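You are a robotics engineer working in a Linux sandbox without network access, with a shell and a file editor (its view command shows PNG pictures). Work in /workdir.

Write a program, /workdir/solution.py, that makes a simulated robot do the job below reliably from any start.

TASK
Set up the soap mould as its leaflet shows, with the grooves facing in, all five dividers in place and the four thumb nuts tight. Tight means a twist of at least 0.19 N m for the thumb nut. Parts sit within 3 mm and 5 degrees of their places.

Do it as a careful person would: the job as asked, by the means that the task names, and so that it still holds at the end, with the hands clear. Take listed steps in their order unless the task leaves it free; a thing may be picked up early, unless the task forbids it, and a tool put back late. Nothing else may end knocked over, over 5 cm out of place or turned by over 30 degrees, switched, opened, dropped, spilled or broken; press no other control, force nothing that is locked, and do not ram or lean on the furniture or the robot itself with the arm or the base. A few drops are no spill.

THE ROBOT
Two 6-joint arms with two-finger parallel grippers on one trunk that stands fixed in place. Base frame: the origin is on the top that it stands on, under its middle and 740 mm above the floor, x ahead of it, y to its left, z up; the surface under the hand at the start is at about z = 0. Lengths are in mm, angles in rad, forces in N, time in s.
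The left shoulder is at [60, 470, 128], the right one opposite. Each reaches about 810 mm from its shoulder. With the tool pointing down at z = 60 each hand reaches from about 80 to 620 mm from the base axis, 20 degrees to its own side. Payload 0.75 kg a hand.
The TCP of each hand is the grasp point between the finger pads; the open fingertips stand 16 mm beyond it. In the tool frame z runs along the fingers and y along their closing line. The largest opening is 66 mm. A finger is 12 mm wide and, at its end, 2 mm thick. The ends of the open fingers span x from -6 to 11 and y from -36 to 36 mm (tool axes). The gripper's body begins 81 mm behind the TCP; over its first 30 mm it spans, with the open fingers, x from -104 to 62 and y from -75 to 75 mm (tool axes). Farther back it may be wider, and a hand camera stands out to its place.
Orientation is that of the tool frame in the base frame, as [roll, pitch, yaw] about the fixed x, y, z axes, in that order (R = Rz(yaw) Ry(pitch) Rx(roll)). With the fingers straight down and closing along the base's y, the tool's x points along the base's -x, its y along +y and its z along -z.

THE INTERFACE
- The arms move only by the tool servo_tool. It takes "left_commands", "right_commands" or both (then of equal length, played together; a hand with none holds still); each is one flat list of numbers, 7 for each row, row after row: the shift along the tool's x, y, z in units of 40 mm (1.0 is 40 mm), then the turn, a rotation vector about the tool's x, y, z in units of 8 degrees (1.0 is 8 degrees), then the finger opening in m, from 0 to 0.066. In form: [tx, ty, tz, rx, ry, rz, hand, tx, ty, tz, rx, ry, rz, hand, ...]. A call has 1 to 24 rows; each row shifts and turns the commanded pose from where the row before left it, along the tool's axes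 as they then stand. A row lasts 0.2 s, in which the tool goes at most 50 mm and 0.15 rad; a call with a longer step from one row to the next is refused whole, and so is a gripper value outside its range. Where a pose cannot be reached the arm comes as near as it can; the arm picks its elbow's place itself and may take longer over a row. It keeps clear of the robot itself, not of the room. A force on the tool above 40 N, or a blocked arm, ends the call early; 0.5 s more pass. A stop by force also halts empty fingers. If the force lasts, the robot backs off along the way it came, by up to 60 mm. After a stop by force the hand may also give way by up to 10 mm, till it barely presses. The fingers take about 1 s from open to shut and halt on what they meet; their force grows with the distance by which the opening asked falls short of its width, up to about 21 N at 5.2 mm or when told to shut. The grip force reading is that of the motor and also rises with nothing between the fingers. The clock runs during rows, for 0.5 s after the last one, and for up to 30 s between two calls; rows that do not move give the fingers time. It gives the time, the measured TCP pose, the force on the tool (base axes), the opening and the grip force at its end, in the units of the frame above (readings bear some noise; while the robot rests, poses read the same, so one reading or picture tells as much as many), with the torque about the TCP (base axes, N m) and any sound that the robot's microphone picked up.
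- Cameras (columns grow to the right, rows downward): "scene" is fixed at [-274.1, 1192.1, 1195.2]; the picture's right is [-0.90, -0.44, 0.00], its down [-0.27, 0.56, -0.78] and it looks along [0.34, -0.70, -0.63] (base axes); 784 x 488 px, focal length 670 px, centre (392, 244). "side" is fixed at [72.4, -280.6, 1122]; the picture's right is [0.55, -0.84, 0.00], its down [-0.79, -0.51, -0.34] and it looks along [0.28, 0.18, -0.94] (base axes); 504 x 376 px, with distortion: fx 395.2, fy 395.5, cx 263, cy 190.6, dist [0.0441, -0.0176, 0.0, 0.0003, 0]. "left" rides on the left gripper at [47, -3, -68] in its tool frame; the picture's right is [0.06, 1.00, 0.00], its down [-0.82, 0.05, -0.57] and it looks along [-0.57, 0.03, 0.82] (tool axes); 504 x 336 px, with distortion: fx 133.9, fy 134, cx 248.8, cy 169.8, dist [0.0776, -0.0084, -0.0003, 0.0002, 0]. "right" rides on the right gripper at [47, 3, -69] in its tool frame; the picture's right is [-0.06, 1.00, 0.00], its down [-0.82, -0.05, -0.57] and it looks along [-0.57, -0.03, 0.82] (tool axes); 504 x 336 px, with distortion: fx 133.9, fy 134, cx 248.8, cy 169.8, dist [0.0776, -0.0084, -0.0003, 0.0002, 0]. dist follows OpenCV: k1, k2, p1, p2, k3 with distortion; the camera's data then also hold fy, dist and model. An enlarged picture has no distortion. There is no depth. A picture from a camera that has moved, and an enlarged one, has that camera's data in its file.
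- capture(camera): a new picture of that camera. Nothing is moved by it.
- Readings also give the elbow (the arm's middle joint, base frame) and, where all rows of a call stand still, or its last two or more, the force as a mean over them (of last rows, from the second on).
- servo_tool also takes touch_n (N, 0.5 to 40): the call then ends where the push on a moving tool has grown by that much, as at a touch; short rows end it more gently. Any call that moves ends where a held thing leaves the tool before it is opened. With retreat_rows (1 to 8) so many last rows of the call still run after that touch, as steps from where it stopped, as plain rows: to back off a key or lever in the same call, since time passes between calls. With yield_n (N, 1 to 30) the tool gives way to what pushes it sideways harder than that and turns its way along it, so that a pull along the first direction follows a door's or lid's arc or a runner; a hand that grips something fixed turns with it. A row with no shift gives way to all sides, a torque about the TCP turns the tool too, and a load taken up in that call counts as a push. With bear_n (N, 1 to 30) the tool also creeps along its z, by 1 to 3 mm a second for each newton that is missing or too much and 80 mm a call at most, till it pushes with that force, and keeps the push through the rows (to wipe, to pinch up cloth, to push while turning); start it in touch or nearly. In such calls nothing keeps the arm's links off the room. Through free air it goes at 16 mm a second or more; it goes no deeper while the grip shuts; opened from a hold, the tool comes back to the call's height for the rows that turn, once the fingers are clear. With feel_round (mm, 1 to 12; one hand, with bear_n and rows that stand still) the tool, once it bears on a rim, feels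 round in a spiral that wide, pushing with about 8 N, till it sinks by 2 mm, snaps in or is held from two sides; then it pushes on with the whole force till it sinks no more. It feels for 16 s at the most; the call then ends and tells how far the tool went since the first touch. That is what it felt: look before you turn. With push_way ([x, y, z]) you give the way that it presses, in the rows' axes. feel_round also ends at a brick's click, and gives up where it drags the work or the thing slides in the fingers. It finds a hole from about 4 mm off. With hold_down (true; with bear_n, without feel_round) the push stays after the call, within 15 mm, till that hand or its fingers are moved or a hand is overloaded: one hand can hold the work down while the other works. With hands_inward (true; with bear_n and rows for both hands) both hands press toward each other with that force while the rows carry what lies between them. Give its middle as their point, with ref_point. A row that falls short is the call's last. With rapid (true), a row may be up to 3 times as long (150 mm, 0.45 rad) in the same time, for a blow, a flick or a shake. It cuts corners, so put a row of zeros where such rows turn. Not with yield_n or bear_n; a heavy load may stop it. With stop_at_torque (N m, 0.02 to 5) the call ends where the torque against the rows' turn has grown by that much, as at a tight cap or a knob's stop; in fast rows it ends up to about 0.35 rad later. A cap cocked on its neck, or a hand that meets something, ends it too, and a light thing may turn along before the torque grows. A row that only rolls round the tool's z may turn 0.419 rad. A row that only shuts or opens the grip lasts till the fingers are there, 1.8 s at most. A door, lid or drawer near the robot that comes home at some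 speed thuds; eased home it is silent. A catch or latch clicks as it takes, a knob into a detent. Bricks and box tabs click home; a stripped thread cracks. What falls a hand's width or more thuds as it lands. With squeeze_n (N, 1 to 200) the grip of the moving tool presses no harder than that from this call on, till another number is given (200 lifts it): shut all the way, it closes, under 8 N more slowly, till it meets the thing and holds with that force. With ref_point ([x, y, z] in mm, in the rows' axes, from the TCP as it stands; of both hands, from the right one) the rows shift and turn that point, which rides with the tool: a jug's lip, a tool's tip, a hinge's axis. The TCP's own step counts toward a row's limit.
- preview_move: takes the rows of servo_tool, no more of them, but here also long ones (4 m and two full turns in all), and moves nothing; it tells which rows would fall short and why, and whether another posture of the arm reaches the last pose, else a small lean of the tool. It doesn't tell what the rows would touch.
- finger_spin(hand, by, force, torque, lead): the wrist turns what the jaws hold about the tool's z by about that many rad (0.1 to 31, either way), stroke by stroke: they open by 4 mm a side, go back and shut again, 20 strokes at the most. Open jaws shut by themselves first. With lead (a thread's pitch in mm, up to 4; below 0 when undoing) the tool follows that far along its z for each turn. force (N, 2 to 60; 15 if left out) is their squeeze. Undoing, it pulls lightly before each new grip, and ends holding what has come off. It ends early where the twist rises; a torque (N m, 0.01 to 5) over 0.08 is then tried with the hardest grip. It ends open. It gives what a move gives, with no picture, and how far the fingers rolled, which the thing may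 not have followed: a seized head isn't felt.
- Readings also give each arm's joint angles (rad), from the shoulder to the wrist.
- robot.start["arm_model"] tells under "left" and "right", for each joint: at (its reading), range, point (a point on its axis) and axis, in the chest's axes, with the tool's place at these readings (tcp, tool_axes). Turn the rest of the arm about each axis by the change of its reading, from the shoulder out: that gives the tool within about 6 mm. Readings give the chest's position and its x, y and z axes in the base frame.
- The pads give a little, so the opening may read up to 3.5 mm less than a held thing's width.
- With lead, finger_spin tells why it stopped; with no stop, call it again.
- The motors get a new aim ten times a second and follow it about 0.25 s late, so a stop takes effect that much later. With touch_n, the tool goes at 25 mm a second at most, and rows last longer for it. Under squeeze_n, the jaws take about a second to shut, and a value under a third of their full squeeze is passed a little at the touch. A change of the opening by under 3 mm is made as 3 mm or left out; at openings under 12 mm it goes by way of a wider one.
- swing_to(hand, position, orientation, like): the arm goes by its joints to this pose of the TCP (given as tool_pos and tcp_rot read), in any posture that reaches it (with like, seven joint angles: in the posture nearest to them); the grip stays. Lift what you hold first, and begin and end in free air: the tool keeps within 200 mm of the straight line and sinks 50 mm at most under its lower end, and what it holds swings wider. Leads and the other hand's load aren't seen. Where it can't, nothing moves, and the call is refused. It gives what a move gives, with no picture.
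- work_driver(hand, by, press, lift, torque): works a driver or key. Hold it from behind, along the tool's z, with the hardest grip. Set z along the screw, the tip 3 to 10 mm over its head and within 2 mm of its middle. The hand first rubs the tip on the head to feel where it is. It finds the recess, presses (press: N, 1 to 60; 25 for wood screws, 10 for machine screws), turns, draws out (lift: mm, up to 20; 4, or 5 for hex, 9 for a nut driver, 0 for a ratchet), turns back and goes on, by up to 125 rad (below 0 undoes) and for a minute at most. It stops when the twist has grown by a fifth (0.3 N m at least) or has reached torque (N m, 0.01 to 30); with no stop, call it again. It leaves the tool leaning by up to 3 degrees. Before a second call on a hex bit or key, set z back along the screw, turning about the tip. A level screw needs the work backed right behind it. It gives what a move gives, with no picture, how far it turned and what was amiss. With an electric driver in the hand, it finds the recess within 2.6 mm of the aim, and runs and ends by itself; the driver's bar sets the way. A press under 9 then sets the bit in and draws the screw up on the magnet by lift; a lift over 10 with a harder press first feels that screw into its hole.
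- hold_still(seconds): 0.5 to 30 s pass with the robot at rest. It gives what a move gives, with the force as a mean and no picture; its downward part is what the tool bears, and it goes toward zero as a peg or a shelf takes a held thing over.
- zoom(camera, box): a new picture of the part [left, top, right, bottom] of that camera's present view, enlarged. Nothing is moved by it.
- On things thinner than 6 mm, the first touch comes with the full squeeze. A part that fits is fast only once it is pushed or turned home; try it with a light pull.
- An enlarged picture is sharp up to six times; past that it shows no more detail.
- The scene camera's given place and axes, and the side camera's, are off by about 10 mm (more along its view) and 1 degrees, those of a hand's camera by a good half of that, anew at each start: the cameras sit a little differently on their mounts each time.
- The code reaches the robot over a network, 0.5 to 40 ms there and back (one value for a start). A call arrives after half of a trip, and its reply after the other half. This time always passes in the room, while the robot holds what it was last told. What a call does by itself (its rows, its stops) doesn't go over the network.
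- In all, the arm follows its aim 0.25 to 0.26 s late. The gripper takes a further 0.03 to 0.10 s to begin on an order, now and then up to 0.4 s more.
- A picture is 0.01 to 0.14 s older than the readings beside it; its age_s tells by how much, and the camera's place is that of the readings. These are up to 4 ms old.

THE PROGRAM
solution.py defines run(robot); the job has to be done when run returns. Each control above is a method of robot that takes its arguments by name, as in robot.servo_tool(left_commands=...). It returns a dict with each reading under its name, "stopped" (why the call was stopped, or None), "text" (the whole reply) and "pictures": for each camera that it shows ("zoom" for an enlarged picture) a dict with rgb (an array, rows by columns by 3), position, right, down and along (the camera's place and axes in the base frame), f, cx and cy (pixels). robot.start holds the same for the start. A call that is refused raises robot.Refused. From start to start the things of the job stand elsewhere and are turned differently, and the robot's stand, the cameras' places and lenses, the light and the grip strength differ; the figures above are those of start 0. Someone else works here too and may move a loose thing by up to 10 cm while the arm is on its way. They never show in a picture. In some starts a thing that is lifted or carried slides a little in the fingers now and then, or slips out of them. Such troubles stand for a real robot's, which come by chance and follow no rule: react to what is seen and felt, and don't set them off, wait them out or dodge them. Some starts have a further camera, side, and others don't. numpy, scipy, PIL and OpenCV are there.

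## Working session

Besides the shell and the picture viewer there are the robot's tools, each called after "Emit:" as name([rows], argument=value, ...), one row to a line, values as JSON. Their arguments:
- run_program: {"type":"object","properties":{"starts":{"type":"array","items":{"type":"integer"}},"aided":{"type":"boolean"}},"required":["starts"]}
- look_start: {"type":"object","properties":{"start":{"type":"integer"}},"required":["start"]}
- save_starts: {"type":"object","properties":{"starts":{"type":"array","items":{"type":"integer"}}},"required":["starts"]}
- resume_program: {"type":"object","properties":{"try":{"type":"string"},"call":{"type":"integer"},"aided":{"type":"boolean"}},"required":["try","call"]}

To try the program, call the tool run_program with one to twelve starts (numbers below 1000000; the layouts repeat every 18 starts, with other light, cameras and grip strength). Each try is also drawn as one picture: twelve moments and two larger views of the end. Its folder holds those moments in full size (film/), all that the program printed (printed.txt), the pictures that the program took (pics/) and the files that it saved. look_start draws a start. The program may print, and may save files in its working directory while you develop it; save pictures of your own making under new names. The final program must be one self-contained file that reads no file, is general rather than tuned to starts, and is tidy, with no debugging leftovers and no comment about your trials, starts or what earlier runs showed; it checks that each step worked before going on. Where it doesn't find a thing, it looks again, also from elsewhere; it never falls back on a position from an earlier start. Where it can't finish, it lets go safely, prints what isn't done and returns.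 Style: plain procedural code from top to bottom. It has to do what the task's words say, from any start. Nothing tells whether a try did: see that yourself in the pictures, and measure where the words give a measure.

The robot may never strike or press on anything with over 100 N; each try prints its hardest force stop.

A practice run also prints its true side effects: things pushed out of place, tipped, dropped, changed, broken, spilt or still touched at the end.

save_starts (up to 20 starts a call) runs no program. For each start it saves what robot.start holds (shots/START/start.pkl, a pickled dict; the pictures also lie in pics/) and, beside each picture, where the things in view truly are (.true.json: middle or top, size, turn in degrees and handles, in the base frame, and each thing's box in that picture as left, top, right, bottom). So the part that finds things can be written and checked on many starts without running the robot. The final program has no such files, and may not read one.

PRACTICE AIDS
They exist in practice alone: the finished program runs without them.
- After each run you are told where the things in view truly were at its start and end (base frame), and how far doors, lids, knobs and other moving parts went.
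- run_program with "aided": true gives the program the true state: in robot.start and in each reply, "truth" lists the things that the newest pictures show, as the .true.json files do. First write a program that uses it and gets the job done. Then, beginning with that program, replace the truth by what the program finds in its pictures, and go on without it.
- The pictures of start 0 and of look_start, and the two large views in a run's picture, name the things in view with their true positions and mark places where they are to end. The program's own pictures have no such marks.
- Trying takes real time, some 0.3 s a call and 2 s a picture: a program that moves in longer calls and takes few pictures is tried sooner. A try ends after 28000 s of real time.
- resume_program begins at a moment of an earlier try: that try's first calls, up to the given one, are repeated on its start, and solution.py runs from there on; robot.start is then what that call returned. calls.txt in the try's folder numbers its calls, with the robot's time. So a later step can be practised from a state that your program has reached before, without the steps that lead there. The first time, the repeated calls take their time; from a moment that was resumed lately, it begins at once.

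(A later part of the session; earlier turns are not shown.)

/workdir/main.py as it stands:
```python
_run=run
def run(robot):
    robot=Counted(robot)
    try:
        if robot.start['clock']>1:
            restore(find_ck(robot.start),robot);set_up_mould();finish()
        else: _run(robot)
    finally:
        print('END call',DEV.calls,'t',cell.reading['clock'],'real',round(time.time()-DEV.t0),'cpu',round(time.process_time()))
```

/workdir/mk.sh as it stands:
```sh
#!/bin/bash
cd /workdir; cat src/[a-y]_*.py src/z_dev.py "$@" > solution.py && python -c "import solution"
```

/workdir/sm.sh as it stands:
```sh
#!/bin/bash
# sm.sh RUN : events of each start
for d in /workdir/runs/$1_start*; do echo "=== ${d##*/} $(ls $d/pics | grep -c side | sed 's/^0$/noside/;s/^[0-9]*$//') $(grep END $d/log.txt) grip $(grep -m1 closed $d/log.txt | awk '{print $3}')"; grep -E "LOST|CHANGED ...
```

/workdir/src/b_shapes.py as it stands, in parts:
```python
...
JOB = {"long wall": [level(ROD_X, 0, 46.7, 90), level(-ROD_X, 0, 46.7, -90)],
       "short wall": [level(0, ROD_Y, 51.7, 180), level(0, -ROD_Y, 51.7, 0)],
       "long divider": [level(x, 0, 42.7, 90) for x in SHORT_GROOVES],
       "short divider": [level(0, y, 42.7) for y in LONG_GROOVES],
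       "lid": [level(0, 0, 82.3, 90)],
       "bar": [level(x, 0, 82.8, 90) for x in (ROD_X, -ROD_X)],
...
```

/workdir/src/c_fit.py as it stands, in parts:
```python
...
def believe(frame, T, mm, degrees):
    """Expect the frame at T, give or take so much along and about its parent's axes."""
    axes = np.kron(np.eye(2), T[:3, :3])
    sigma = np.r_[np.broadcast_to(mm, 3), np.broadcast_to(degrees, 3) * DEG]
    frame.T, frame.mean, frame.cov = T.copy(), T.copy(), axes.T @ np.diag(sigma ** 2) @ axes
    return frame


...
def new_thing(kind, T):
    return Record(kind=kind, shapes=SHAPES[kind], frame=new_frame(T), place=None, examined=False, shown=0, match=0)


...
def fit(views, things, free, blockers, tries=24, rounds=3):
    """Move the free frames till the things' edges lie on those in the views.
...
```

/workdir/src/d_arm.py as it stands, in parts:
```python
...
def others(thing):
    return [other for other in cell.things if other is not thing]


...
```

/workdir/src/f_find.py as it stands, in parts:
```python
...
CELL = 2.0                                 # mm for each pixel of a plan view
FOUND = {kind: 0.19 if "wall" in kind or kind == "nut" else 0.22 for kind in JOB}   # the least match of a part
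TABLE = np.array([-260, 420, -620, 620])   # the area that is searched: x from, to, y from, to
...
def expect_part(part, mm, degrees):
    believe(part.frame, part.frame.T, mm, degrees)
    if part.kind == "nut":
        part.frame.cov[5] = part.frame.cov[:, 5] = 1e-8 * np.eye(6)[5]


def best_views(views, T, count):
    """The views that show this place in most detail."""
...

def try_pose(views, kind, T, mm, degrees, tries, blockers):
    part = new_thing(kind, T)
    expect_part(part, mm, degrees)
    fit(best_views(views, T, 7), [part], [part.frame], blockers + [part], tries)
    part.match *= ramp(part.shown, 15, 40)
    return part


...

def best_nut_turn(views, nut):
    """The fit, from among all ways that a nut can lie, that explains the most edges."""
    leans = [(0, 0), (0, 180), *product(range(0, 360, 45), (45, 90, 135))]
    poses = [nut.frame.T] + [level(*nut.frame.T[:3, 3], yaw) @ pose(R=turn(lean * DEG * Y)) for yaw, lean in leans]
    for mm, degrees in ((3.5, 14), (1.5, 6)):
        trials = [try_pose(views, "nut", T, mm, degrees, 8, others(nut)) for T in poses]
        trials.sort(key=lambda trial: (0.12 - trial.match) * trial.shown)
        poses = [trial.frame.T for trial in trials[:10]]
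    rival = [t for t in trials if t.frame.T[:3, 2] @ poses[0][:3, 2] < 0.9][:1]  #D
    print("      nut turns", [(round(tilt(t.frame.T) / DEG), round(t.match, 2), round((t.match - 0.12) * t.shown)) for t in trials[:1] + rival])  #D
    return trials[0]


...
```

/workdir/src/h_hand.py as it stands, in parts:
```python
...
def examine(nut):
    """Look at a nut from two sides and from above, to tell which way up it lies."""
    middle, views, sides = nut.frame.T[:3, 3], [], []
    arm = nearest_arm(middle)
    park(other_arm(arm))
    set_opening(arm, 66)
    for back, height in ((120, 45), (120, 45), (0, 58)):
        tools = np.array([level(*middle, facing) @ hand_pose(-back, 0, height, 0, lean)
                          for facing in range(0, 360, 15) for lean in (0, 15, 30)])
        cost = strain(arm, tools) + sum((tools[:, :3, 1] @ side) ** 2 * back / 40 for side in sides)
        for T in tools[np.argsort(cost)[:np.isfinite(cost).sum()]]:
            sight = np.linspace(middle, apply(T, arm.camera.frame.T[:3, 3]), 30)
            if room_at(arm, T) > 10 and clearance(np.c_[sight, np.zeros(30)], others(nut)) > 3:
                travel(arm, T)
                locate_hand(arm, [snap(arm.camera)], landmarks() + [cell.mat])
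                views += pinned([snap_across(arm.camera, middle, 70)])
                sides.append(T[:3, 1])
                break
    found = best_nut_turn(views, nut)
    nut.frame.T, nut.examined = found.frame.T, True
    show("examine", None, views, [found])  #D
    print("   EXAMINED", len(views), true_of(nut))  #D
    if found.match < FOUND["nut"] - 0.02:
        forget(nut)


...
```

View /workdir/runs/025_start32/o/035.jpg

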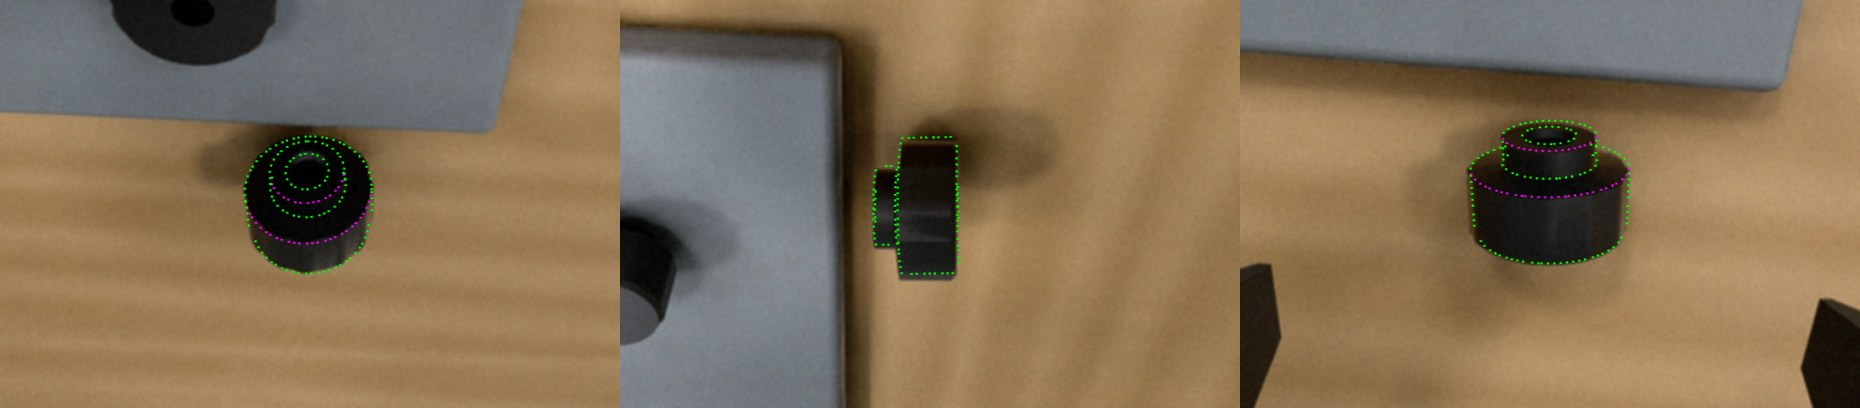

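```bash
cd /workdir && python - <<'E'
def rep(f,a,b,n=1):
    s=open(f).read();assert s.count(a)==1,(f,a,s.count(a));open(f,'w').write(s.replace(a,b))
rep('src/f_find.py','''def try_pose(views, kind, T, mm, degrees, tries, blockers):
    part = new_thing(kind, T)
    expect_part(part, mm, degrees)
    fit(best_views(views, T, 7), [part], [part.frame], blockers + [part], tries)
''','''def try_pose(views, kind, T, mm, degrees, tries, blockers, loose=()):
    """A part fitted to the views from this pose on; the loose frames give way during the fit."""
    part = new_thing(kind, T)
    expect_part(part, mm, degrees)
    fit(best_views(views, T, 7), [part], [part.frame, *loose], blockers + [part], tries)
    for frame in loose:
        frame.T = frame.mean
''')
rep('src/f_find.py','def best_nut_turn(views, nut):','def best_nut_turn(views, nut, loose=()):')
rep('src/f_find.py','8, others(nut)) for T in poses]','8, others(nut), loose) for T in poses]')
rep('src/f_find.py','round(t.match, 2), round((t.match - 0.12)','round(float(t.match), 2), round((t.match - 0.12)')
rep('src/f_find.py','''FOUND = {kind: 0.19 if "wall" in kind or kind == "nut" else 0.22 for kind in JOB}   # the least match of a part''','''FOUND = {**dict.fromkeys(JOB, 0.22), "long wall": 0.19, "short wall": 0.19, "nut": 0.17}   # the least match of a part''')
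rep('src/h_hand.py','found = best_nut_turn(views, nut)','found = best_nut_turn(views, nut, [believe(view.frame, view.frame.T, 0.8, 0.02) for view in views])')
rep('src/h_hand.py','FOUND["nut"] - 0.02','FOUND["nut"] - 0.03')
E
grep -n "FOUND" src/*.py; ./mk.sh main.py; cp -r src old/src_026
```

```text
src/f_find.py:5:FOUND = {**dict.fromkeys(JOB, 0.22), "long wall": 0.19, "short wall": 0.19, "nut": 0.17}   # the least match of a part
src/f_find.py:231:        if missing(kind) and part.match > FOUND[kind] + 0.05 and stands_free(part):
src/f_find.py:253:                    if part.match > FOUND[kind] and stands_free(part):
src/f_find.py:270:        if trial.match < FOUND[part.kind] or gap(trial.frame.T, part.frame.T)[0] > 4:
src/h_hand.py:34:    if match < (0.11 if part is arm.load and gripping(arm, arm.grip.width) else FOUND[part.kind] - 0.03):
src/h_hand.py:84:    if found.match < FOUND["nut"] - 0.03:
```

Emit:
run_program(starts=[36,37,38,41,42,46,49,50,52], aided=true)

```text
start 36: the program ran to its end; ended at 2053 s after 1784 calls; force stops 0; side effects: none; picture: runs/026_start36/film.png
truly, at the start (base frame, mm): long mould wall middle [460.0, -105.0, 30.0], turned -90.0 degrees; short mould wall middle [226.0, -274.0, 35.0], turned -174.0 degrees; long divider middle [460.0, -405.0, 26.0], turned -90.0 degrees; clamp bar middle [441.0, 156.0, 16.0], turned -87.0 degrees; long mould wall middle [518.0, -105.0, 30.0], turned 90.0 degrees; short mould wall middle [236.0, -576.0, 8.0], turned -175.0 degrees; long divider middle [518.0, -405.0, 26.0], turned -90.0 degrees; clamp bar middle [379.0, 307.0, 16.0], turned 89.0 degrees; short divider middle [310.0, -395.0, 26.0], turned 0.0 degrees; short divider middle [310.0, -447.0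, 26.0], turned 0.0 degrees; short divider middle [310.0, -499.0, 26.0], turned 0.0 degrees; mould lid middle [260.0, 225.0, 32.0], turned 88.0 degrees; thumb nut middle [519.0, 295.0, 18.0], turned 31.0 degrees; thumb nut middle [308.0, 71.0, 18.0], turned -155.0 degrees; thumb nut middle [233.0, 78.0, 18.0], turned -133.0 degrees; thumb nut middle [518.0, 54.0, 18.0], turned 85.0 degrees
truly, at the end (base frame, mm): long mould wall middle [233.0, -104.0, 47.0], turned -90.0 degrees; short mould wall middle [308.0, -218.0, 52.0], turned 0.0 degrees; long divider middle [285.0, -104.0, 43.0], turned -90.0 degrees; clamp bar middle [234.0, -104.0, 83.0], turned -90.0 degrees; long mould wall middle [384.0, -104.0, 47.0], turned 90.0 degrees; short mould wall middle [309.0, 11.0, 52.0], turned 180.0 degrees; long divider middle [331.0, -104.0, 43.0], turned -90.0 degrees; clamp bar middle [384.0, -104.0, 83.0], turned -90.0 degrees; short divider middle [308.0, -158.0, 43.0], turned 180.0 degrees; short divider middle [309.0, -50.0, 43.0], turned 0.0 degrees; short divider middle [308.0, -104.0, 43.0], turned 0.0 degrees; mould lid middle [308.0, -104.0, 83.0], turned 90.0 degrees; thumb nut middle [383.0, -218.0, 97.0], turned -175.0 degrees; thumb nut middle [384.0, 10.0, 97.0], turned 164.0 degrees; thumb nut middle [234.0, 11.0, 97.0], turned -68.0 degrees; thumb nut middle [233.0, -217.0, 97.0], turned -120.0 degrees

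start 37: the program ran to its end; ended at 2096 s after 1714 calls; force stops 0; side effects: none; picture: runs/026_start37/film.png
truly, at the start (base frame, mm): long mould wall middle [460.0, -5.0, 30.0], turned -90.0 degrees; short mould wall middle [303.0, -183.0, 35.0], turned -180.0 degrees; long divider middle [460.0, -305.0, 26.0], turned -90.0 degrees; clamp bar middle [425.0, 290.0, 16.0], turned -90.0 degrees; long mould wall middle [518.0, -5.0, 30.0], turned 90.0 degrees; short mould wall middle [303.0, -233.0, 35.0], turned 0.0 degrees; long divider middle [518.0, -305.0, 26.0], turned -90.0 degrees; clamp bar middle [475.0, 290.0, 16.0], turned -90.0 degrees; short divider middle [310.0, -295.0, 26.0], turned 0.0 degrees; short divider middle [310.0, -347.0, 26.0], turned 0.0 degrees; short divider middle [310.0, -399.0, 26.0], turned 0.0 degrees; mould lid middle [218.0, 261.0, 32.0], turned 81.0 degrees; thumb nut middle [379.0, 396.0, 18.0], turned -141.0 degrees; thumb nut middle [575.0, 368.0, 11.0], turned -16.0 degrees; thumb nut middle [520.0, 323.0, 18.0], turned 71.0 degrees; thumb nut middle [518.0, 188.0, 18.0], turned -109.0 degrees
truly, at the end (base frame, mm): long mould wall middle [231.0, -4.0, 47.0], turned -91.0 degrees; short mould wall middle [310.0, 109.0, 52.0], turned 178.0 degrees; long divider middle [284.0, -5.0, 43.0], turned -92.0 degrees; clamp bar middle [382.0, -7.0, 83.0], turned -91.0 degrees; long mould wall middle [382.0, -7.0, 47.0], turned 89.0 degrees; short mould wall middle [304.0, -120.0, 52.0], turned -1.0 degrees; long divider middle [330.0, -6.0, 43.0], turned -92.0 degrees; clamp bar middle [232.0, -3.0, 83.0], turned 89.0 degrees; short divider middle [307.0, -5.0, 43.0], turned -1.0 degrees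; short divider middle [305.0, -60.0, 43.0], turned -1.0 degrees; short divider middle [309.0, 49.0, 43.0], turned 179.0 degrees; mould lid middle [306.0, -4.0, 83.0], turned -91.0 degrees; thumb nut middle [235.0, 110.0, 97.0], turned -67.0 degrees; thumb nut middle [229.0, -118.0, 97.0], turned 118.0 degrees; thumb nut middle [385.0, 106.0, 97.0], turned 176.0 degrees; thumb nut middle [379.0, -122.0, 97.0], turned -100.0 degrees

start 38: the program ran to its end; ended at 2165 s after 1865 calls; force stops 0; side effects: none; picture: runs/026_start38/film.png
truly, at the start (base frame, mm): long mould wall middle [460.0, -5.0, 30.0], turned -90.0 degrees; short mould wall middle [303.0, -183.0, 35.0], turned 180.0 degrees; long divider middle [460.0, -305.0, 26.0], turned -90.0 degrees; clamp bar middle [395.0, 409.0, 16.0], turned 91.0 degrees; long mould wall middle [508.0, -34.0, 30.0], turned -91.0 degrees; short mould wall middle [241.0, -237.0, 35.0], turned -166.0 degrees; long divider middle [518.0, -305.0, 26.0], turned -90.0 degrees; clamp bar middle [475.0, 290.0, 16.0], turned -90.0 degrees; short divider middle [310.0, -295.0, 26.0], turned 0.0 degrees; short divider middle [310.0, -347.0, 26.0], turned 0.0 degrees; short divider middle [310.0, -399.0, 26.0], turned 0.0 degrees; mould lid middle [212.0, 275.0, 32.0], turned -66.0 degrees; thumb nut middle [522.0, 313.0, 18.0], turned 75.0 degrees; thumb nut middle [576.0, 390.0, 10.0], turned 161.0 degrees; thumb nut middle [579.0, 261.0, 13.0], turned -91.0 degrees; thumb nut middle [544.0, 151.0, 18.0], turned 138.0 degrees
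truly, at the end (base frame, mm): long mould wall middle [228.0, -5.0, 47.0], turned -91.0 degrees; short mould wall middle [306.0, 108.0, 52.0], turned 179.0 degrees; long divider middle [281.0, -5.0, 43.0], turned -91.0 degrees; clamp bar middle [379.0, -8.0, 83.0], turned 89.0 degrees; long mould wall middle [380.0, -8.0, 47.0], turned 89.0 degrees; short mould wall middle [302.0, -121.0, 52.0], turned -1.0 degrees; long divider middle [327.0, -6.0, 43.0], turned -91.0 degrees; clamp bar middle [228.0, -5.0, 83.0], turned 89.0 degrees; short divider middle [303.0, -60.0, 43.0], turned -1.0 degrees; short divider middle [304.0, -6.0, 43.0], turned -1.0 degrees; short divider middle [305.0, 49.0, 43.0], turned 179.0 degrees; mould lid middle [304.0, -7.0, 83.0], turned 89.0 degrees; thumb nut middle [231.0, 109.0, 97.0], turned 173.0 degrees; thumb nut middle [377.0, -122.0, 97.0], turned -98.0 degrees; thumb nut middle [227.0, -119.0, 97.0], turned -168.0 degrees; thumb nut middle [381.0, 106.0, 97.0], turned 123.0 degrees

start 41: the program ran to its end; ended at 2060 s after 1829 calls; force stops 0; side effects: none; picture: runs/026_start41/film.png
truly, at the start (base frame, mm): long mould wall middle [460.0, -105.0, 30.0], turned -90.0 degrees; short mould wall middle [303.0, -283.0, 35.0], turned -180.0 degrees; long divider middle [460.0, -405.0, 26.0], turned -90.0 degrees; clamp bar middle [425.0, 190.0, 16.0], turned -90.0 degrees; long mould wall middle [518.0, -105.0, 30.0], turned 90.0 degrees; short mould wall middle [303.0, -333.0, 35.0], turned 0.0 degrees; long divider middle [518.0, -405.0, 26.0], turned -90.0 degrees; clamp bar middle [475.0, 190.0, 16.0], turned -90.0 degrees; short divider middle [310.0, -395.0, 26.0], turned 0.0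 degrees; short divider middle [310.0, -447.0, 26.0], turned 0.0 degrees; short divider middle [310.0, -499.0, 26.0], turned 0.0 degrees; mould lid middle [253.0, 274.0, 32.0], turned 123.0 degrees; thumb nut middle [577.0, 296.0, 11.0], turned 111.0 degrees; thumb nut middle [555.0, 243.0, 18.0], turned -73.0 degrees; thumb nut middle [380.0, 93.0, 18.0], turned 170.0 degrees; thumb nut middle [542.0, 63.0, 18.0], turned 159.0 degrees
truly, at the end (base frame, mm): long mould wall middle [381.0, -106.0, 47.0], turned 89.0 degrees; short mould wall middle [307.0, 9.0, 52.0], turned 179.0 degrees; long divider middle [282.0, -104.0, 43.0], turned -91.0 degrees; clamp bar middle [230.0, -105.0, 83.0], turned -91.0 degrees; long mould wall middle [230.0, -103.0, 47.0], turned -91.0 degrees; short mould wall middle [303.0, -220.0, 52.0], turned -1.0 degrees; long divider middle [328.0, -105.0, 43.0], turned -91.0 degrees; clamp bar middle [380.0, -108.0, 83.0], turned -91.0 degrees; short divider middle [305.0, -105.0, 43.0], turned -1.0 degrees; short divider middle [304.0, -159.0, 43.0], turned -1.0 degrees; short divider middle [306.0, -50.0, 43.0], turned -1.0 degrees; mould lid middle [305.0, -106.0, 83.0], turned 89.0 degrees; thumb nut middle [228.0, -218.0, 97.0], turned -86.0 degrees; thumb nut middle [383.0, 7.0, 97.0], turned 170.0 degrees; thumb nut middle [233.0, 10.0, 97.0], turned -156.0 degrees; thumb nut middle [378.0, -221.0, 97.0], turned -92.0 degrees

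start 42: the program ran to its end; ended at 2331 s after 1992 calls; force stops 0; side effects: none; picture: runs/026_start42/film.png
truly, at the start (base frame, mm): long mould wall middle [460.0, -5.0, 30.0], turned -90.0 degrees; short mould wall middle [303.0, -183.0, 35.0], turned -180.0 degrees; long divider middle [460.0, -305.0, 26.0], turned -90.0 degrees; clamp bar middle [425.0, 290.0, 16.0], turned -90.0 degrees; long mould wall middle [518.0, -5.0, 30.0], turned 90.0 degrees; short mould wall middle [303.0, -233.0, 35.0], turned 0.0 degrees; long divider middle [518.0, -305.0, 26.0], turned -90.0 degrees; clamp bar middle [475.0, 290.0, 16.0], turned -90.0 degrees; short divider middle [310.0, -295.0, 26.0], turned 0.0 degrees; short divider middle [310.0, -347.0, 26.0], turned 0.0 degrees; short divider middle [310.0, -399.0, 26.0], turned 0.0 degrees; mould lid middle [218.0, 284.0, 32.0], turned 59.0 degrees; thumb nut middle [552.0, 444.0, 12.0], turned 38.0 degrees; thumb nut middle [532.0, 387.0, 18.0], turned 136.0 degrees; thumb nut middle [546.0, 282.0, 18.0], turned 20.0 degrees; thumb nut middle [546.0, 176.0, 18.0], turned -150.0 degrees
truly, at the end (base frame, mm): long mould wall middle [232.0, -5.0, 47.0], turned -91.0 degrees; short mould wall middle [309.0, 108.0, 52.0], turned 179.0 degrees; long divider middle [330.0, -7.0, 43.0], turned -91.0 degrees; clamp bar middle [382.0, -8.0, 83.0], turned -91.0 degrees; long mould wall middle [383.0, -8.0, 47.0], turned 89.0 degrees; short mould wall middle [305.0, -122.0, 52.0], turned -1.0 degrees; long divider middle [284.0, -6.0, 43.0], turned -91.0 degrees; clamp bar middle [232.0, -5.0, 83.0], turned 89.0 degrees; short divider middle [306.0, -61.0, 43.0], turned -1.0 degrees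; short divider middle [308.0, 47.0, 43.0], turned 179.0 degrees; short divider middle [306.0, -6.0, 43.0], turned 179.0 degrees; mould lid middle [307.0, -6.0, 83.0], turned 89.0 degrees; thumb nut middle [231.0, -120.0, 97.0], turned 163.0 degrees; thumb nut middle [384.0, 106.0, 97.0], turned -91.0 degrees; thumb nut middle [234.0, 108.0, 97.0], turned 146.0 degrees; thumb nut middle [381.0, -122.0, 97.0], turned 53.0 degrees

start 46: the program ran to its end; ended at 2182 s after 1841 calls; force stops 0; side effects: none; picture: runs/026_start46/film.png
truly, at the start (base frame, mm): long mould wall middle [460.0, -5.0, 30.0], turned -90.0 degrees; short mould wall middle [303.0, -183.0, 35.0], turned -180.0 degrees; long divider middle [460.0, -305.0, 26.0], turned -90.0 degrees; clamp bar middle [425.0, 290.0, 16.0], turned -90.0 degrees; long mould wall middle [518.0, -5.0, 30.0], turned 90.0 degrees; short mould wall middle [303.0, -233.0, 35.0], turned 0.0 degrees; long divider middle [518.0, -305.0, 26.0], turned -90.0 degrees; clamp bar middle [475.0, 290.0, 16.0], turned -90.0 degrees; short divider middle [310.0, -295.0, 26.0], turned 0.0 degrees; short divider middle [310.0, -347.0, 26.0], turned 0.0 degrees; short divider middle [310.0, -399.0, 26.0], turned 0.0 degrees; mould lid middle [254.0, 266.0, 32.0], turned 28.0 degrees; thumb nut middle [459.0, 452.0, 13.0], turned 2.0 degrees; thumb nut middle [545.0, 379.0, 18.0], turned -141.0 degrees; thumb nut middle [564.0, 258.0, 18.0], turned 78.0 degrees; thumb nut middle [543.0, 189.0, 18.0], turned 116.0 degrees
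truly, at the end (base frame, mm): long mould wall middle [233.0, -4.0, 47.0], turned -92.0 degrees; short mould wall middle [306.0, -121.0, 52.0], turned -2.0 degrees; long divider middle [287.0, -5.0, 43.0], turned -92.0 degrees; clamp bar middle [233.0, -3.0, 83.0], turned 88.0 degrees; long mould wall middle [384.0, -8.0, 47.0], turned 88.0 degrees; short mould wall middle [312.0, 108.0, 52.0], turned 178.0 degrees; long divider middle [332.0, -6.0, 43.0], turned -92.0 degrees; clamp bar middle [383.0, -9.0, 83.0], turned -92.0 degrees; short divider middle [308.0, -60.0, 43.0], turned -1.0 degrees; short divider middle [309.0, -6.0, 43.0], turned -1.0 degrees; short divider middle [311.0, 49.0, 43.0], turned -2.0 degrees; mould lid middle [308.0, -5.0, 83.0], turned 88.0 degrees; thumb nut middle [230.0, -118.0, 97.0], turned 142.0 degrees; thumb nut middle [387.0, 106.0, 97.0], turned -135.0 degrees; thumb nut middle [237.0, 110.0, 97.0], turned 93.0 degrees; thumb nut middle [380.0, -122.0, 97.0], turned -148.0 degrees

start 49: the program ran to its end; ended at 2039 s after 1722 calls; force stops 0; side effects: none; picture: runs/026_start49/film.png
truly, at the start (base frame, mm): long mould wall middle [465.0, -51.0, 30.0], turned 95.0 degrees; short mould wall middle [303.0, -183.0, 35.0], turned 180.0 degrees; long divider middle [460.0, -305.0, 26.0], turned -90.0 degrees; clamp bar middle [425.0, 290.0, 16.0], turned -90.0 degrees; long mould wall middle [518.0, -5.0, 30.0], turned 90.0 degrees; short mould wall middle [338.0, -249.0, 35.0], turned 7.0 degrees; long divider middle [518.0, -305.0, 26.0], turned -90.0 degrees; clamp bar middle [475.0, 290.0, 16.0], turned -90.0 degrees; short divider middle [310.0, -295.0, 26.0], turned 0.0 degrees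; short divider middle [310.0, -347.0, 26.0], turned 0.0 degrees; short divider middle [310.0, -399.0, 26.0], turned 0.0 degrees; mould lid middle [269.0, 366.0, 32.0], turned 67.0 degrees; thumb nut middle [484.0, 444.0, 12.0], turned -6.0 degrees; thumb nut middle [441.0, 451.0, 11.0], turned -157.0 degrees; thumb nut middle [580.0, 353.0, 8.0], turned 146.0 degrees; thumb nut middle [530.0, 200.0, 18.0], turned -90.0 degrees
truly, at the end (base frame, mm): long mould wall middle [384.0, -7.0, 47.0], turned 88.0 degrees; short mould wall middle [312.0, 109.0, 52.0], turned 178.0 degrees; long divider middle [285.0, -4.0, 43.0], turned -92.0 degrees; clamp bar middle [383.0, -9.0, 83.0], turned -92.0 degrees; long mould wall middle [233.0, -3.0, 47.0], turned -92.0 degrees; short mould wall middle [304.0, -120.0, 52.0], turned -2.0 degrees; long divider middle [331.0, -6.0, 43.0], turned -92.0 degrees; clamp bar middle [233.0, -2.0, 83.0], turned 88.0 degrees; short divider middle [306.0, -59.0, 43.0], turned -2.0 degrees; short divider middle [310.0, 50.0, 43.0], turned -2.0 degrees; short divider middle [307.0, -5.0, 43.0], turned -2.0 degrees; mould lid middle [309.0, -4.0, 83.0], turned 88.0 degrees; thumb nut middle [229.0, -117.0, 97.0], turned 154.0 degrees; thumb nut middle [379.0, -122.0, 97.0], turned 14.0 degrees; thumb nut middle [387.0, 106.0, 97.0], turned 20.0 degrees; thumb nut middle [238.0, 111.0, 97.0], turned -118.0 degrees

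start 50: the program ran to its end; ended at 2061 s after 1728 calls; force stops 0; side effects: none; picture: runs/026_start50/film.png
truly, at the start (base frame, mm): long mould wall middle [460.0, -5.0, 30.0], turned -90.0 degrees; short mould wall middle [303.0, -183.0, 35.0], turned -180.0 degrees; long divider middle [460.0, -305.0, 26.0], turned -90.0 degrees; clamp bar middle [382.0, 288.0, 16.0], turned -100.0 degrees; long mould wall middle [518.0, -5.0, 30.0], turned 90.0 degrees; short mould wall middle [303.0, -233.0, 35.0], turned 0.0 degrees; long divider middle [518.0, -305.0, 26.0], turned -90.0 degrees; clamp bar middle [475.0, 290.0, 16.0], turned -90.0 degrees; short divider middle [310.0, -295.0, 26.0], turned 0.0 degrees; short divider middle [310.0, -347.0, 26.0], turned 0.0 degrees; short divider middle [310.0, -399.0, 26.0], turned 0.0 degrees; mould lid middle [207.0, 300.0, 32.0], turned -159.0 degrees; thumb nut middle [581.0, 399.0, 13.0], turned -86.0 degrees; thumb nut middle [519.0, 379.0, 18.0], turned -117.0 degrees; thumb nut middle [530.0, 260.0, 18.0], turned -90.0 degrees; thumb nut middle [519.0, 173.0, 18.0], turned -144.0 degrees
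truly, at the end (base frame, mm): long mould wall middle [231.0, -6.0, 47.0], turned -93.0 degrees; short mould wall middle [312.0, 105.0, 52.0], turned 177.0 degrees; long divider middle [328.0, -10.0, 43.0], turned -93.0 degrees; clamp bar middle [231.0, -6.0, 83.0], turned 87.0 degrees; long mould wall middle [382.0, -13.0, 47.0], turned 87.0 degrees; short mould wall middle [299.0, -124.0, 52.0], turned -3.0 degrees; long divider middle [282.0, -8.0, 43.0], turned -93.0 degrees; clamp bar middle [382.0, -14.0, 83.0], turned -93.0 degrees; short divider middle [303.0, -63.0, 43.0], turned 177.0 degrees; short divider middle [305.0, -9.0, 43.0], turned -3.0 degrees; short divider middle [308.0, 45.0, 43.0], turned 177.0 degrees; mould lid middle [306.0, -10.0, 83.0], turned -93.0 degrees; thumb nut middle [225.0, -119.0, 97.0], turned 27.0 degrees; thumb nut middle [388.0, 100.0, 97.0], turned 85.0 degrees; thumb nut middle [375.0, -127.0, 97.0], turned -155.0 degrees; thumb nut middle [238.0, 109.0, 97.0], turned 34.0 degrees

start 52: the program ran to its end; ended at 2248 s after 1969 calls; force stops 0; side effects: none; picture: runs/026_start52/film.png
truly, at the start (base frame, mm): long mould wall middle [469.0, -145.0, 30.0], turned 96.0 degrees; short mould wall middle [303.0, -283.0, 35.0], turned -180.0 degrees; long divider middle [460.0, -405.0, 26.0], turned -90.0 degrees; clamp bar middle [425.0, 190.0, 16.0], turned -90.0 degrees; long mould wall middle [518.0, -105.0, 30.0], turned 90.0 degrees; short mould wall middle [238.0, -346.0, 35.0], turned 164.0 degrees; long divider middle [518.0, -405.0, 26.0], turned -90.0 degrees; clamp bar middle [569.0, 349.0, 6.0], turned -39.0 degrees; short divider middle [310.0, -395.0, 26.0], turned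 0.0 degrees; short divider middle [310.0, -447.0, 26.0], turned 0.0 degrees; short divider middle [310.0, -499.0, 26.0], turned 0.0 degrees; mould lid middle [230.0, 238.0, 32.0], turned 161.0 degrees; thumb nut middle [575.0, 144.0, 10.0], turned 72.0 degrees; thumb nut middle [576.0, 227.0, 10.0], turned -105.0 degrees; thumb nut middle [470.0, 186.0, 18.0], turned -8.0 degrees; thumb nut middle [524.0, 59.0, 18.0], turned 162.0 degrees
truly, at the end (base frame, mm): long mould wall middle [380.0, -114.0, 47.0], turned 87.0 degrees; short mould wall middle [298.0, -223.0, 52.0], turned -3.0 degrees; long divider middle [283.0, -108.0, 43.0], turned -94.0 degrees; clamp bar middle [230.0, -103.0, 83.0], turned -94.0 degrees; long mould wall middle [229.0, -105.0, 47.0], turned -93.0 degrees; short mould wall middle [312.0, 6.0, 52.0], turned 176.0 degrees; long divider middle [329.0, -111.0, 43.0], turned -94.0 degrees; clamp bar middle [380.0, -114.0, 83.0], turned -93.0 degrees; short divider middle [302.0, -163.0, 43.0], turned -3.0 degrees; short divider middle [310.0, -55.0, 43.0], turned -4.0 degrees; short divider middle [305.0, -109.0, 43.0], turned -3.0 degrees; mould lid middle [305.0, -109.0, 83.0], turned -94.0 degrees; thumb nut middle [387.0, 1.0, 97.0], turned -31.0 degrees; thumb nut middle [373.0, -227.0, 97.0], turned -48.0 degrees; thumb nut middle [237.0, 10.0, 97.0], turned 114.0 degrees; thumb nut middle [223.0, -218.0, 97.0], turned -109.0 degrees
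```

```bash
cd /workdir; ./sm.sh 026; grep -hE "MISSED|FLIPPED" runs/026_*/log.txt | wc -l; grep -E "MISSED|FLIPPED" runs/026_*/log.txt | cut -c1-120 | head -30; cat runs/026_start52/printed.txt; ls runs/026_start52
```

```text
=== 026_start36  END call 1784 t 2053.2 real 4891 cpu 224 grip 21.1
  COMPARE bar 0.56 truth [128. 261.  16.] y-87 t0 est-truth [-0.7  1.6  4.1] y92.7 t1.8
   LOST nut
Twists of the nuts, N m: 0.30 0.29 0.28 0.29
=== 026_start37  END call 1714 t 2095.8 real 4998 cpu 212 grip 33.2
Twists of the nuts, N m: 0.34 0.40 0.39 0.30
=== 026_start38  END call 1865 t 2165.2 real 5139 cpu 230 grip 31.0
Twists of the nuts, N m: 0.38 0.34 0.37 0.33
=== 026_start41  END call 1829 t 2060.2 real 5016 cpu 226 grip 23.2
Twists of the nuts, N m: 0.24 0.28 0.28 0.25
=== 026_start42  END call 1992 t 2331.0 real 5744 cpu 237 grip 31.6
   LOST long divider
   LOST bar
Twists of the nuts, N m: 0.35 0.44 0.38 0.42
=== 026_start46  END call 1841 t 2181.6 real 5275 cpu 214 grip 29.6
   LOST bar
Twists of the nuts, N m: 0.37 0.32 0.33 0.32
=== 026_start49  END call 1722 t 2038.8 real 4855 cpu 203 grip 22.6
Twists of the nuts, N m: 0.30 0.32 0.27 0.30
=== 026_start50  END call 1728 t 2061.4 real 4995 cpu 215 grip 33.3
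Twists of the nuts, N m: 0.44 0.27 0.41 0.38
=== 026_start52  END call 1969 t 2247.7 real 5388 cpu 230 grip 32.2
   LOST bar
Twists of the nuts, N m: 0.30 0.35 0.30 0.34
0
calls.txt
ck_1021.pkl
ck_1037.pkl
ck_1072.pkl
ck_1084.pkl
ck_1094.pkl
ck_1104.pkl
ck_1114.pkl
ck_1128.pkl
ck_1273.pkl
ck_1289.pkl
ck_1312.pkl
ck_1325.pkl
ck_1339.pkl
ck_1462.pkl
ck_148.pkl
ck_1480.pkl
ck_1504.pkl
ck_1518.pkl
ck_1532.pkl
ck_164.pkl
ck_1655.pkl
ck_1673.pkl
ck_1695.pkl
ck_1708.pkl
ck_1722.pkl
ck_1845.pkl
ck_209.pkl
ck_224.pkl
ck_292.pkl
ck_358.pkl
ck_374.pkl
ck_448.pkl
ck_499.pkl
ck_514.pkl
ck_549.pkl
ck_564.pkl
ck_618.pkl
ck_633.pkl
ck_701.pkl
ck_716.pkl
ck_774.pkl
ck_789.pkl
ck_853.pkl
ck_870.pkl
ck_918.pkl
ck_96.pkl
ck_971.pkl
ck_986.pkl
film
film.png
log.txt
o
pics
printed.txt
solution.py
```

```bash
cd /workdir && for s in 36 42 46 52; do echo == $s; grep -nE -B7 "LOST" runs/026_start$s/log.txt | sed 's/np.float64//g' | cut -c1-190; grep -E "  find |in mould" runs/026_start$s/log.txt | tail -n +17 | cut -c1-150| sed 's/np.float64//g'; done; grep -h "nut turns" runs/026_*/log.txt | wc -l; grep -h -B2 EXAMINED runs/026_*/log.txt | grep -E "nut turns|EXAM" | paste - - | awk '{$1=$1};1' | cut -c1-170 | sort -t, -k2 | head -12
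```

```text
== 36
643-      move [ 0.6 -0.3 -2.7] 0.14 
644-[162 c1069] inspect mat:0.46/243 base:0.48/553 lid:0.10/378 long wall:0.06/46 long wall:0.20/358 left d[-0.3 -0.1 -0.2  0.1  0.   0. ] part d[ 0.  -0.1  1.5 -0.1 -0.1  0. ]
645-CHECKPOINT nut call 1070 t 1152.6 real 2644 cpu 145
646-PLAN nut [ -5.12 175.34  17.92] 1.5 l[x-0 l0]>goal(76,114,97 y29 t2)
647-      travel [1.8 0.  2.7] 0.86 
648-[163 c1078] inspect nut:0.00/270 mat:0.38/221 base:0.48/291 lid:0.09/128 long wall:0.07/16 long wall:0.14/65 left d[0.6 0.6 0.3 0.2 0.  0. ] part d[-0.3  0.4  0.1 -0.  -0.  -0. ]
649-[164 c1078] inspectP nut:0.00/270 mat:0.38/221 base:0.48/291 lid:0.09/128 long wall:0.07/16 long wall:0.14/65 left d[0.6 0.6 0.3 0.2 0.  0. ] part d[-2.8  0.3  1.2  0.2 -0.6  0. ]
650:   LOST nut
  in mould nut 0 [(0.01), (0.01)] [ 0.6  0.6 -0.4]
  in mould nut 1 [(0.01), (0.02)] [ 1.5 -1.2 18.1]
  in mould nut 3 [(0.01), (0.01)] [ 1.2 -0.  14.4]
  find nut 0 0 [206. 159.  18.] 0.42 0.4 185
  find nut 0 0 [-11. 251.  19.] 0.39 0.41 198
== 42
313-      lower -2 [1.  0.7 2.2] [0.2, -0.2, 8.9]
314-      move [-0.8  0.  -6.3] 0.51 
315-[72 c473] inspect long divider:0.63/412 mat:0.48/312 base:0.30/292 right d[-0.2  0.7  0.8 -0.2 -0.1  0. ] part d[-1.3  1.1  1.5  0.3  0.9 -0. ]
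316-   left 0.8 3.6 truth [22.  1. 43.] y-90 t0 est-truth [-0.  -2.5  1.4] y89.8 t1.0
317-      move [0.8 0.4 0. ] 0.15 
318-[73 c479] inspect long divider:0.60/434 mat:0.47/321 base:0.31/295 right d[ 0.   0.1  0.9 -0.2 -0.   0.1] part d[-0.1  0.   0.5  0.1  0.3  0.1]
319-   left 0.9 4.7 truth [22.  1. 43.] y-90 t0 est-truth [-0.1 -2.6  1.9] y89.9 t1.3
320:   LOST long divider
--
593-[142 c977] inspect bar:0.67/420 mat:0.50/404 base:0.42/489 left d[ 1.9 -0.2 -0.1 -0.  -0.1  0. ] part d[-0.   0.2 -0.8  2.   0.8 -0.1]
594-   left 1.2 -1.7 truth [-76.   1.  83.] y90 t0 est-truth [ 0.4 -2.3 -2.2] y-90.1 t2.2
595-CHECKPOINT bar call 978 t 1014.8 real 2457 cpu 118
596-PLAN bar [112.32 295.2   17.19] 0.2 l[x0 l16]>goal(74,-0,83 y90 t0)
597-      travel [2.3 1.  1.8] 0.55 
598-[143 c986] inspect bar:0.00/585 mat:0.48/614 base:0.51/28 left d[-0.1 -0.3 -0.2  0.   0.  -0. ] part d[-0.  -0.   0.1 -0.  -0.   0.3]
599-[144 c986] inspectP bar:0.07/681 mat:0.47/614 base:0.51/28 left d[-0.1 -0.3 -0.2  0.   0.  -0. ] part d[ -1.5 -21.8   7.1   1.6  -0.2  -0.2]
600:   LOST bar
  in mould long divider 0 [(0.0), (0.0)] [-0.4  0.  49.5]
  in mould long divider 1 [(0.33), (0.06)] [-1.2 -0.   1.1]
  in mould bar 0 [(0.05), (0.02)] [-2.6 -1.3 -0.4]
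  find bar 0 0 [152. 228.  16.] 0.51 0.51 589
== 46
468-[111 c755] inspect lid:0.42/727 mat:0.50/358 base:0.50/369 long wall:0.02/4 left d[ 1.1  0.1  0.   0.1 -0.2 -0.1] part d[ 0.  -0.1 -0.1 -0.1  0.   0. ]
469-   left 0.7 -0.7 truth [ 0.  1. 83.] y90 t0 est-truth [-0.2 -1.9 -1.4] y89.5 t0.2
470-CHECKPOINT lid call 756 t 790.0 real 1829 cpu 97
471-PLAN bar [112.2  294.84  15.93] 0.0 l[x0 l0]>goal(-75,-1,83 y-90 t0)
472-      travel [1.4 0.5 4.8] 0.93 
473-[112 c763] inspect bar:0.01/542 mat:0.51/504 base:0.55/131 left d[-0.1 -0.6 -0.3  0.1 -0.  -0.1] part d[ 0.7  1.7  1.2 -0.1 -0.7 -1.5]
474-[113 c763] inspectP bar:0.12/536 mat:0.51/504 base:0.55/131 left d[-0.1 -0.5 -0.3  0.1 -0.  -0.1] part d[  9.2  13.3 -10.1   0.7   6.3  -0.6]
475:   LOST bar
  in mould bar 0 [(0.02), (0.02)] [-1.7 -0.6  2. ]
  in mould bar 1 [(0.04), (0.03)] [ 0.5 -0.4 -1.1]
  find bar 0 0 [ 45. 289.  16.] 0.52 0.5 967
== 52
562-[132 c917] inspect lid:0.42/804 mat:0.44/456 base:0.42/516 left d[ 0.3 -0.5  0.5 -0.  -0.1  0.1] part d[-0.   0.2 -0.  -0.3 -0.2 -0. ]
563-   left 0.7 -1.2 truth [-1. -1. 83.] y-91 t0 est-truth [ 0.   0.2 -1.9] y-90.8 t0.4
564-CHECKPOINT lid call 918 t 916.6 real 2254 cpu 110
565-PLAN bar [112.28 295.46  16.7 ] 0.5 l[x0 l24]>goal(-76,1,83 y89 t0)
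566-      travel [4.3 0.2 5.3] 0.83 
567-[133 c926] inspect bar:0.00/530 mat:0.52/442 base:0.59/172 long wall:0.19/5 left d[ 0.7 -0.5 -0.6  0.   0.1 -0.1] part d[-0.  -0.6  0.   0.   0.   0. ]
568-[134 c926] inspectP bar:0.07/671 mat:0.52/442 base:0.59/172 long wall:0.19/5 left d[ 0.7 -0.7 -0.5  0.   0.1 -0.1] part d[ 6.9 37.8  0.7 -5.2 -1.7  1.1]
569:   LOST bar
  in mould bar 0 [(0.05), (0.03)] [  0.   -0.1 -11.4]
  in mould bar 1 [(0.04), (0.02)] [ 0.3  0.5 -1. ]
  find bar 0 0 [ 41. 303.  17.] 0.54 0.53 1029
99
nut turns [(0, 0.24, 46), (56, 0.11, -2)] EXAMINED 3 truth [ -1. -36. 85.] y-108 t0 est-truth [0. 1. 0.1] y-45.1 t0.4
nut turns [(0, 0.26, 54), (109, 0.12, 0)] EXAMINED 3 truth [-80. 183. 18.] y-133 t0 est-truth [74.9 -7.7 -0.1] y0.0 t0.1
nut turns [(90, 0.26, 70), (83, 0.23, 45)] EXAMINED 3 truth [268. 404. 13.] y-86 t90 est-truth [0.5 0.2 0.2] y-1.5 t89.6
nut turns [(0, 0.28, 64), (177, 0.14, 10)] EXAMINED 3 truth [ 35. -36. 85.] y-89 t0 est-truth [ 0. -1.1 0.1] y-0.0 t0.3
nut turns [(89, 0.29, 58), (86, 0.18, 26)] EXAMINED 3 truth [-1. 35. 89.] y0 t90 est-truth [ 1.1 -0.6 0.6] y89.9 t89.2
nut turns [(0, 0.29, 65), (178, 0.14, 13)] EXAMINED 3 truth [-34. -36. 85.] y-13 t0 est-truth [-0.4 1. -0.4] y0.0 t0.2
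nut turns [(0, 0.3, 69), (175, 0.14, 11)] EXAMINED 3 truth [ 36. -34. 85.] y-148 t0 est-truth [0.8 1. 0.2] y0.0 t0.2
nut turns [(0, 0.3, 69), (177, 0.15, 19)] EXAMINED 3 truth [-35. 34. 85.] y161 t0 est-truth [ 0. 0.1 -0.1] y-0.0 t0.1
nut turns [(0, 0.31, 71), (176, 0.14, 13)] EXAMINED 3 truth [-36. 33. 85.] y-5 t0 est-truth [-0.3 -0. -0. ] y-135.0 t0.1
nut turns [(0, 0.31, 72), (177, 0.15, 14)] EXAMINED 3 truth [-35. 70. 85.] y-14 t0 est-truth [-0.1 -0.3 -0.3] y-44.8 t0.1
nut turns [(0, 0.31, 72), (177, 0.15, 17)] EXAMINED 3 truth [-35. 31. 85.] y-26 t0 est-truth [ 0.1 1.2 -0.2] y-0.0 t0.2
nut turns [(0, 0.31, 72), (178, 0.15, 19)] EXAMINED 3 truth [-34. -34. 85.] y-14 t0 est-truth [-0.1 -0.5 0.1] y-0.3 t0.3
```

```bash
cd /workdir; ls; wc -l src/*.py main.py; cat mk.sh; cat main.py
```

```text
cks.txt
dev.py
explib.py
head.py
kin.py
kin2.py
lg.sh
main.py
mk.sh
mont.py
old
pics
runs
shots
sm.sh
solution.py
src
start0
t1.py
v
vis0.py
x1.py
x2.py
x3.py
x4.py
x5.py
x6.py
x7.py
x8.py
   94 src/a_geom.py
  154 src/b_shapes.py
  212 src/c_fit.py
  323 src/d_arm.py
  127 src/e_look.py
  276 src/f_find.py
  164 src/g_plan.py
  426 src/h_hand.py
  123 src/i_main.py
   91 src/z_dev.py
    9 main.py
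 1999 total
#!/bin/bash
cd /workdir; cat src/[a-y]_*.py src/z_dev.py "$@" > solution.py && python -c "import solution"
_run=run
def run(robot):
    robot=Counted(robot)
    try:
        if robot.start['clock']>1:
            restore(find_ck(robot.start),robot);set_up_mould();finish()
        else: _run(robot)
    finally:
        print('END call',DEV.calls,'t',cell.reading['clock'],'real',round(time.time()-DEV.t0),'cpu',round(time.process_time()))
```

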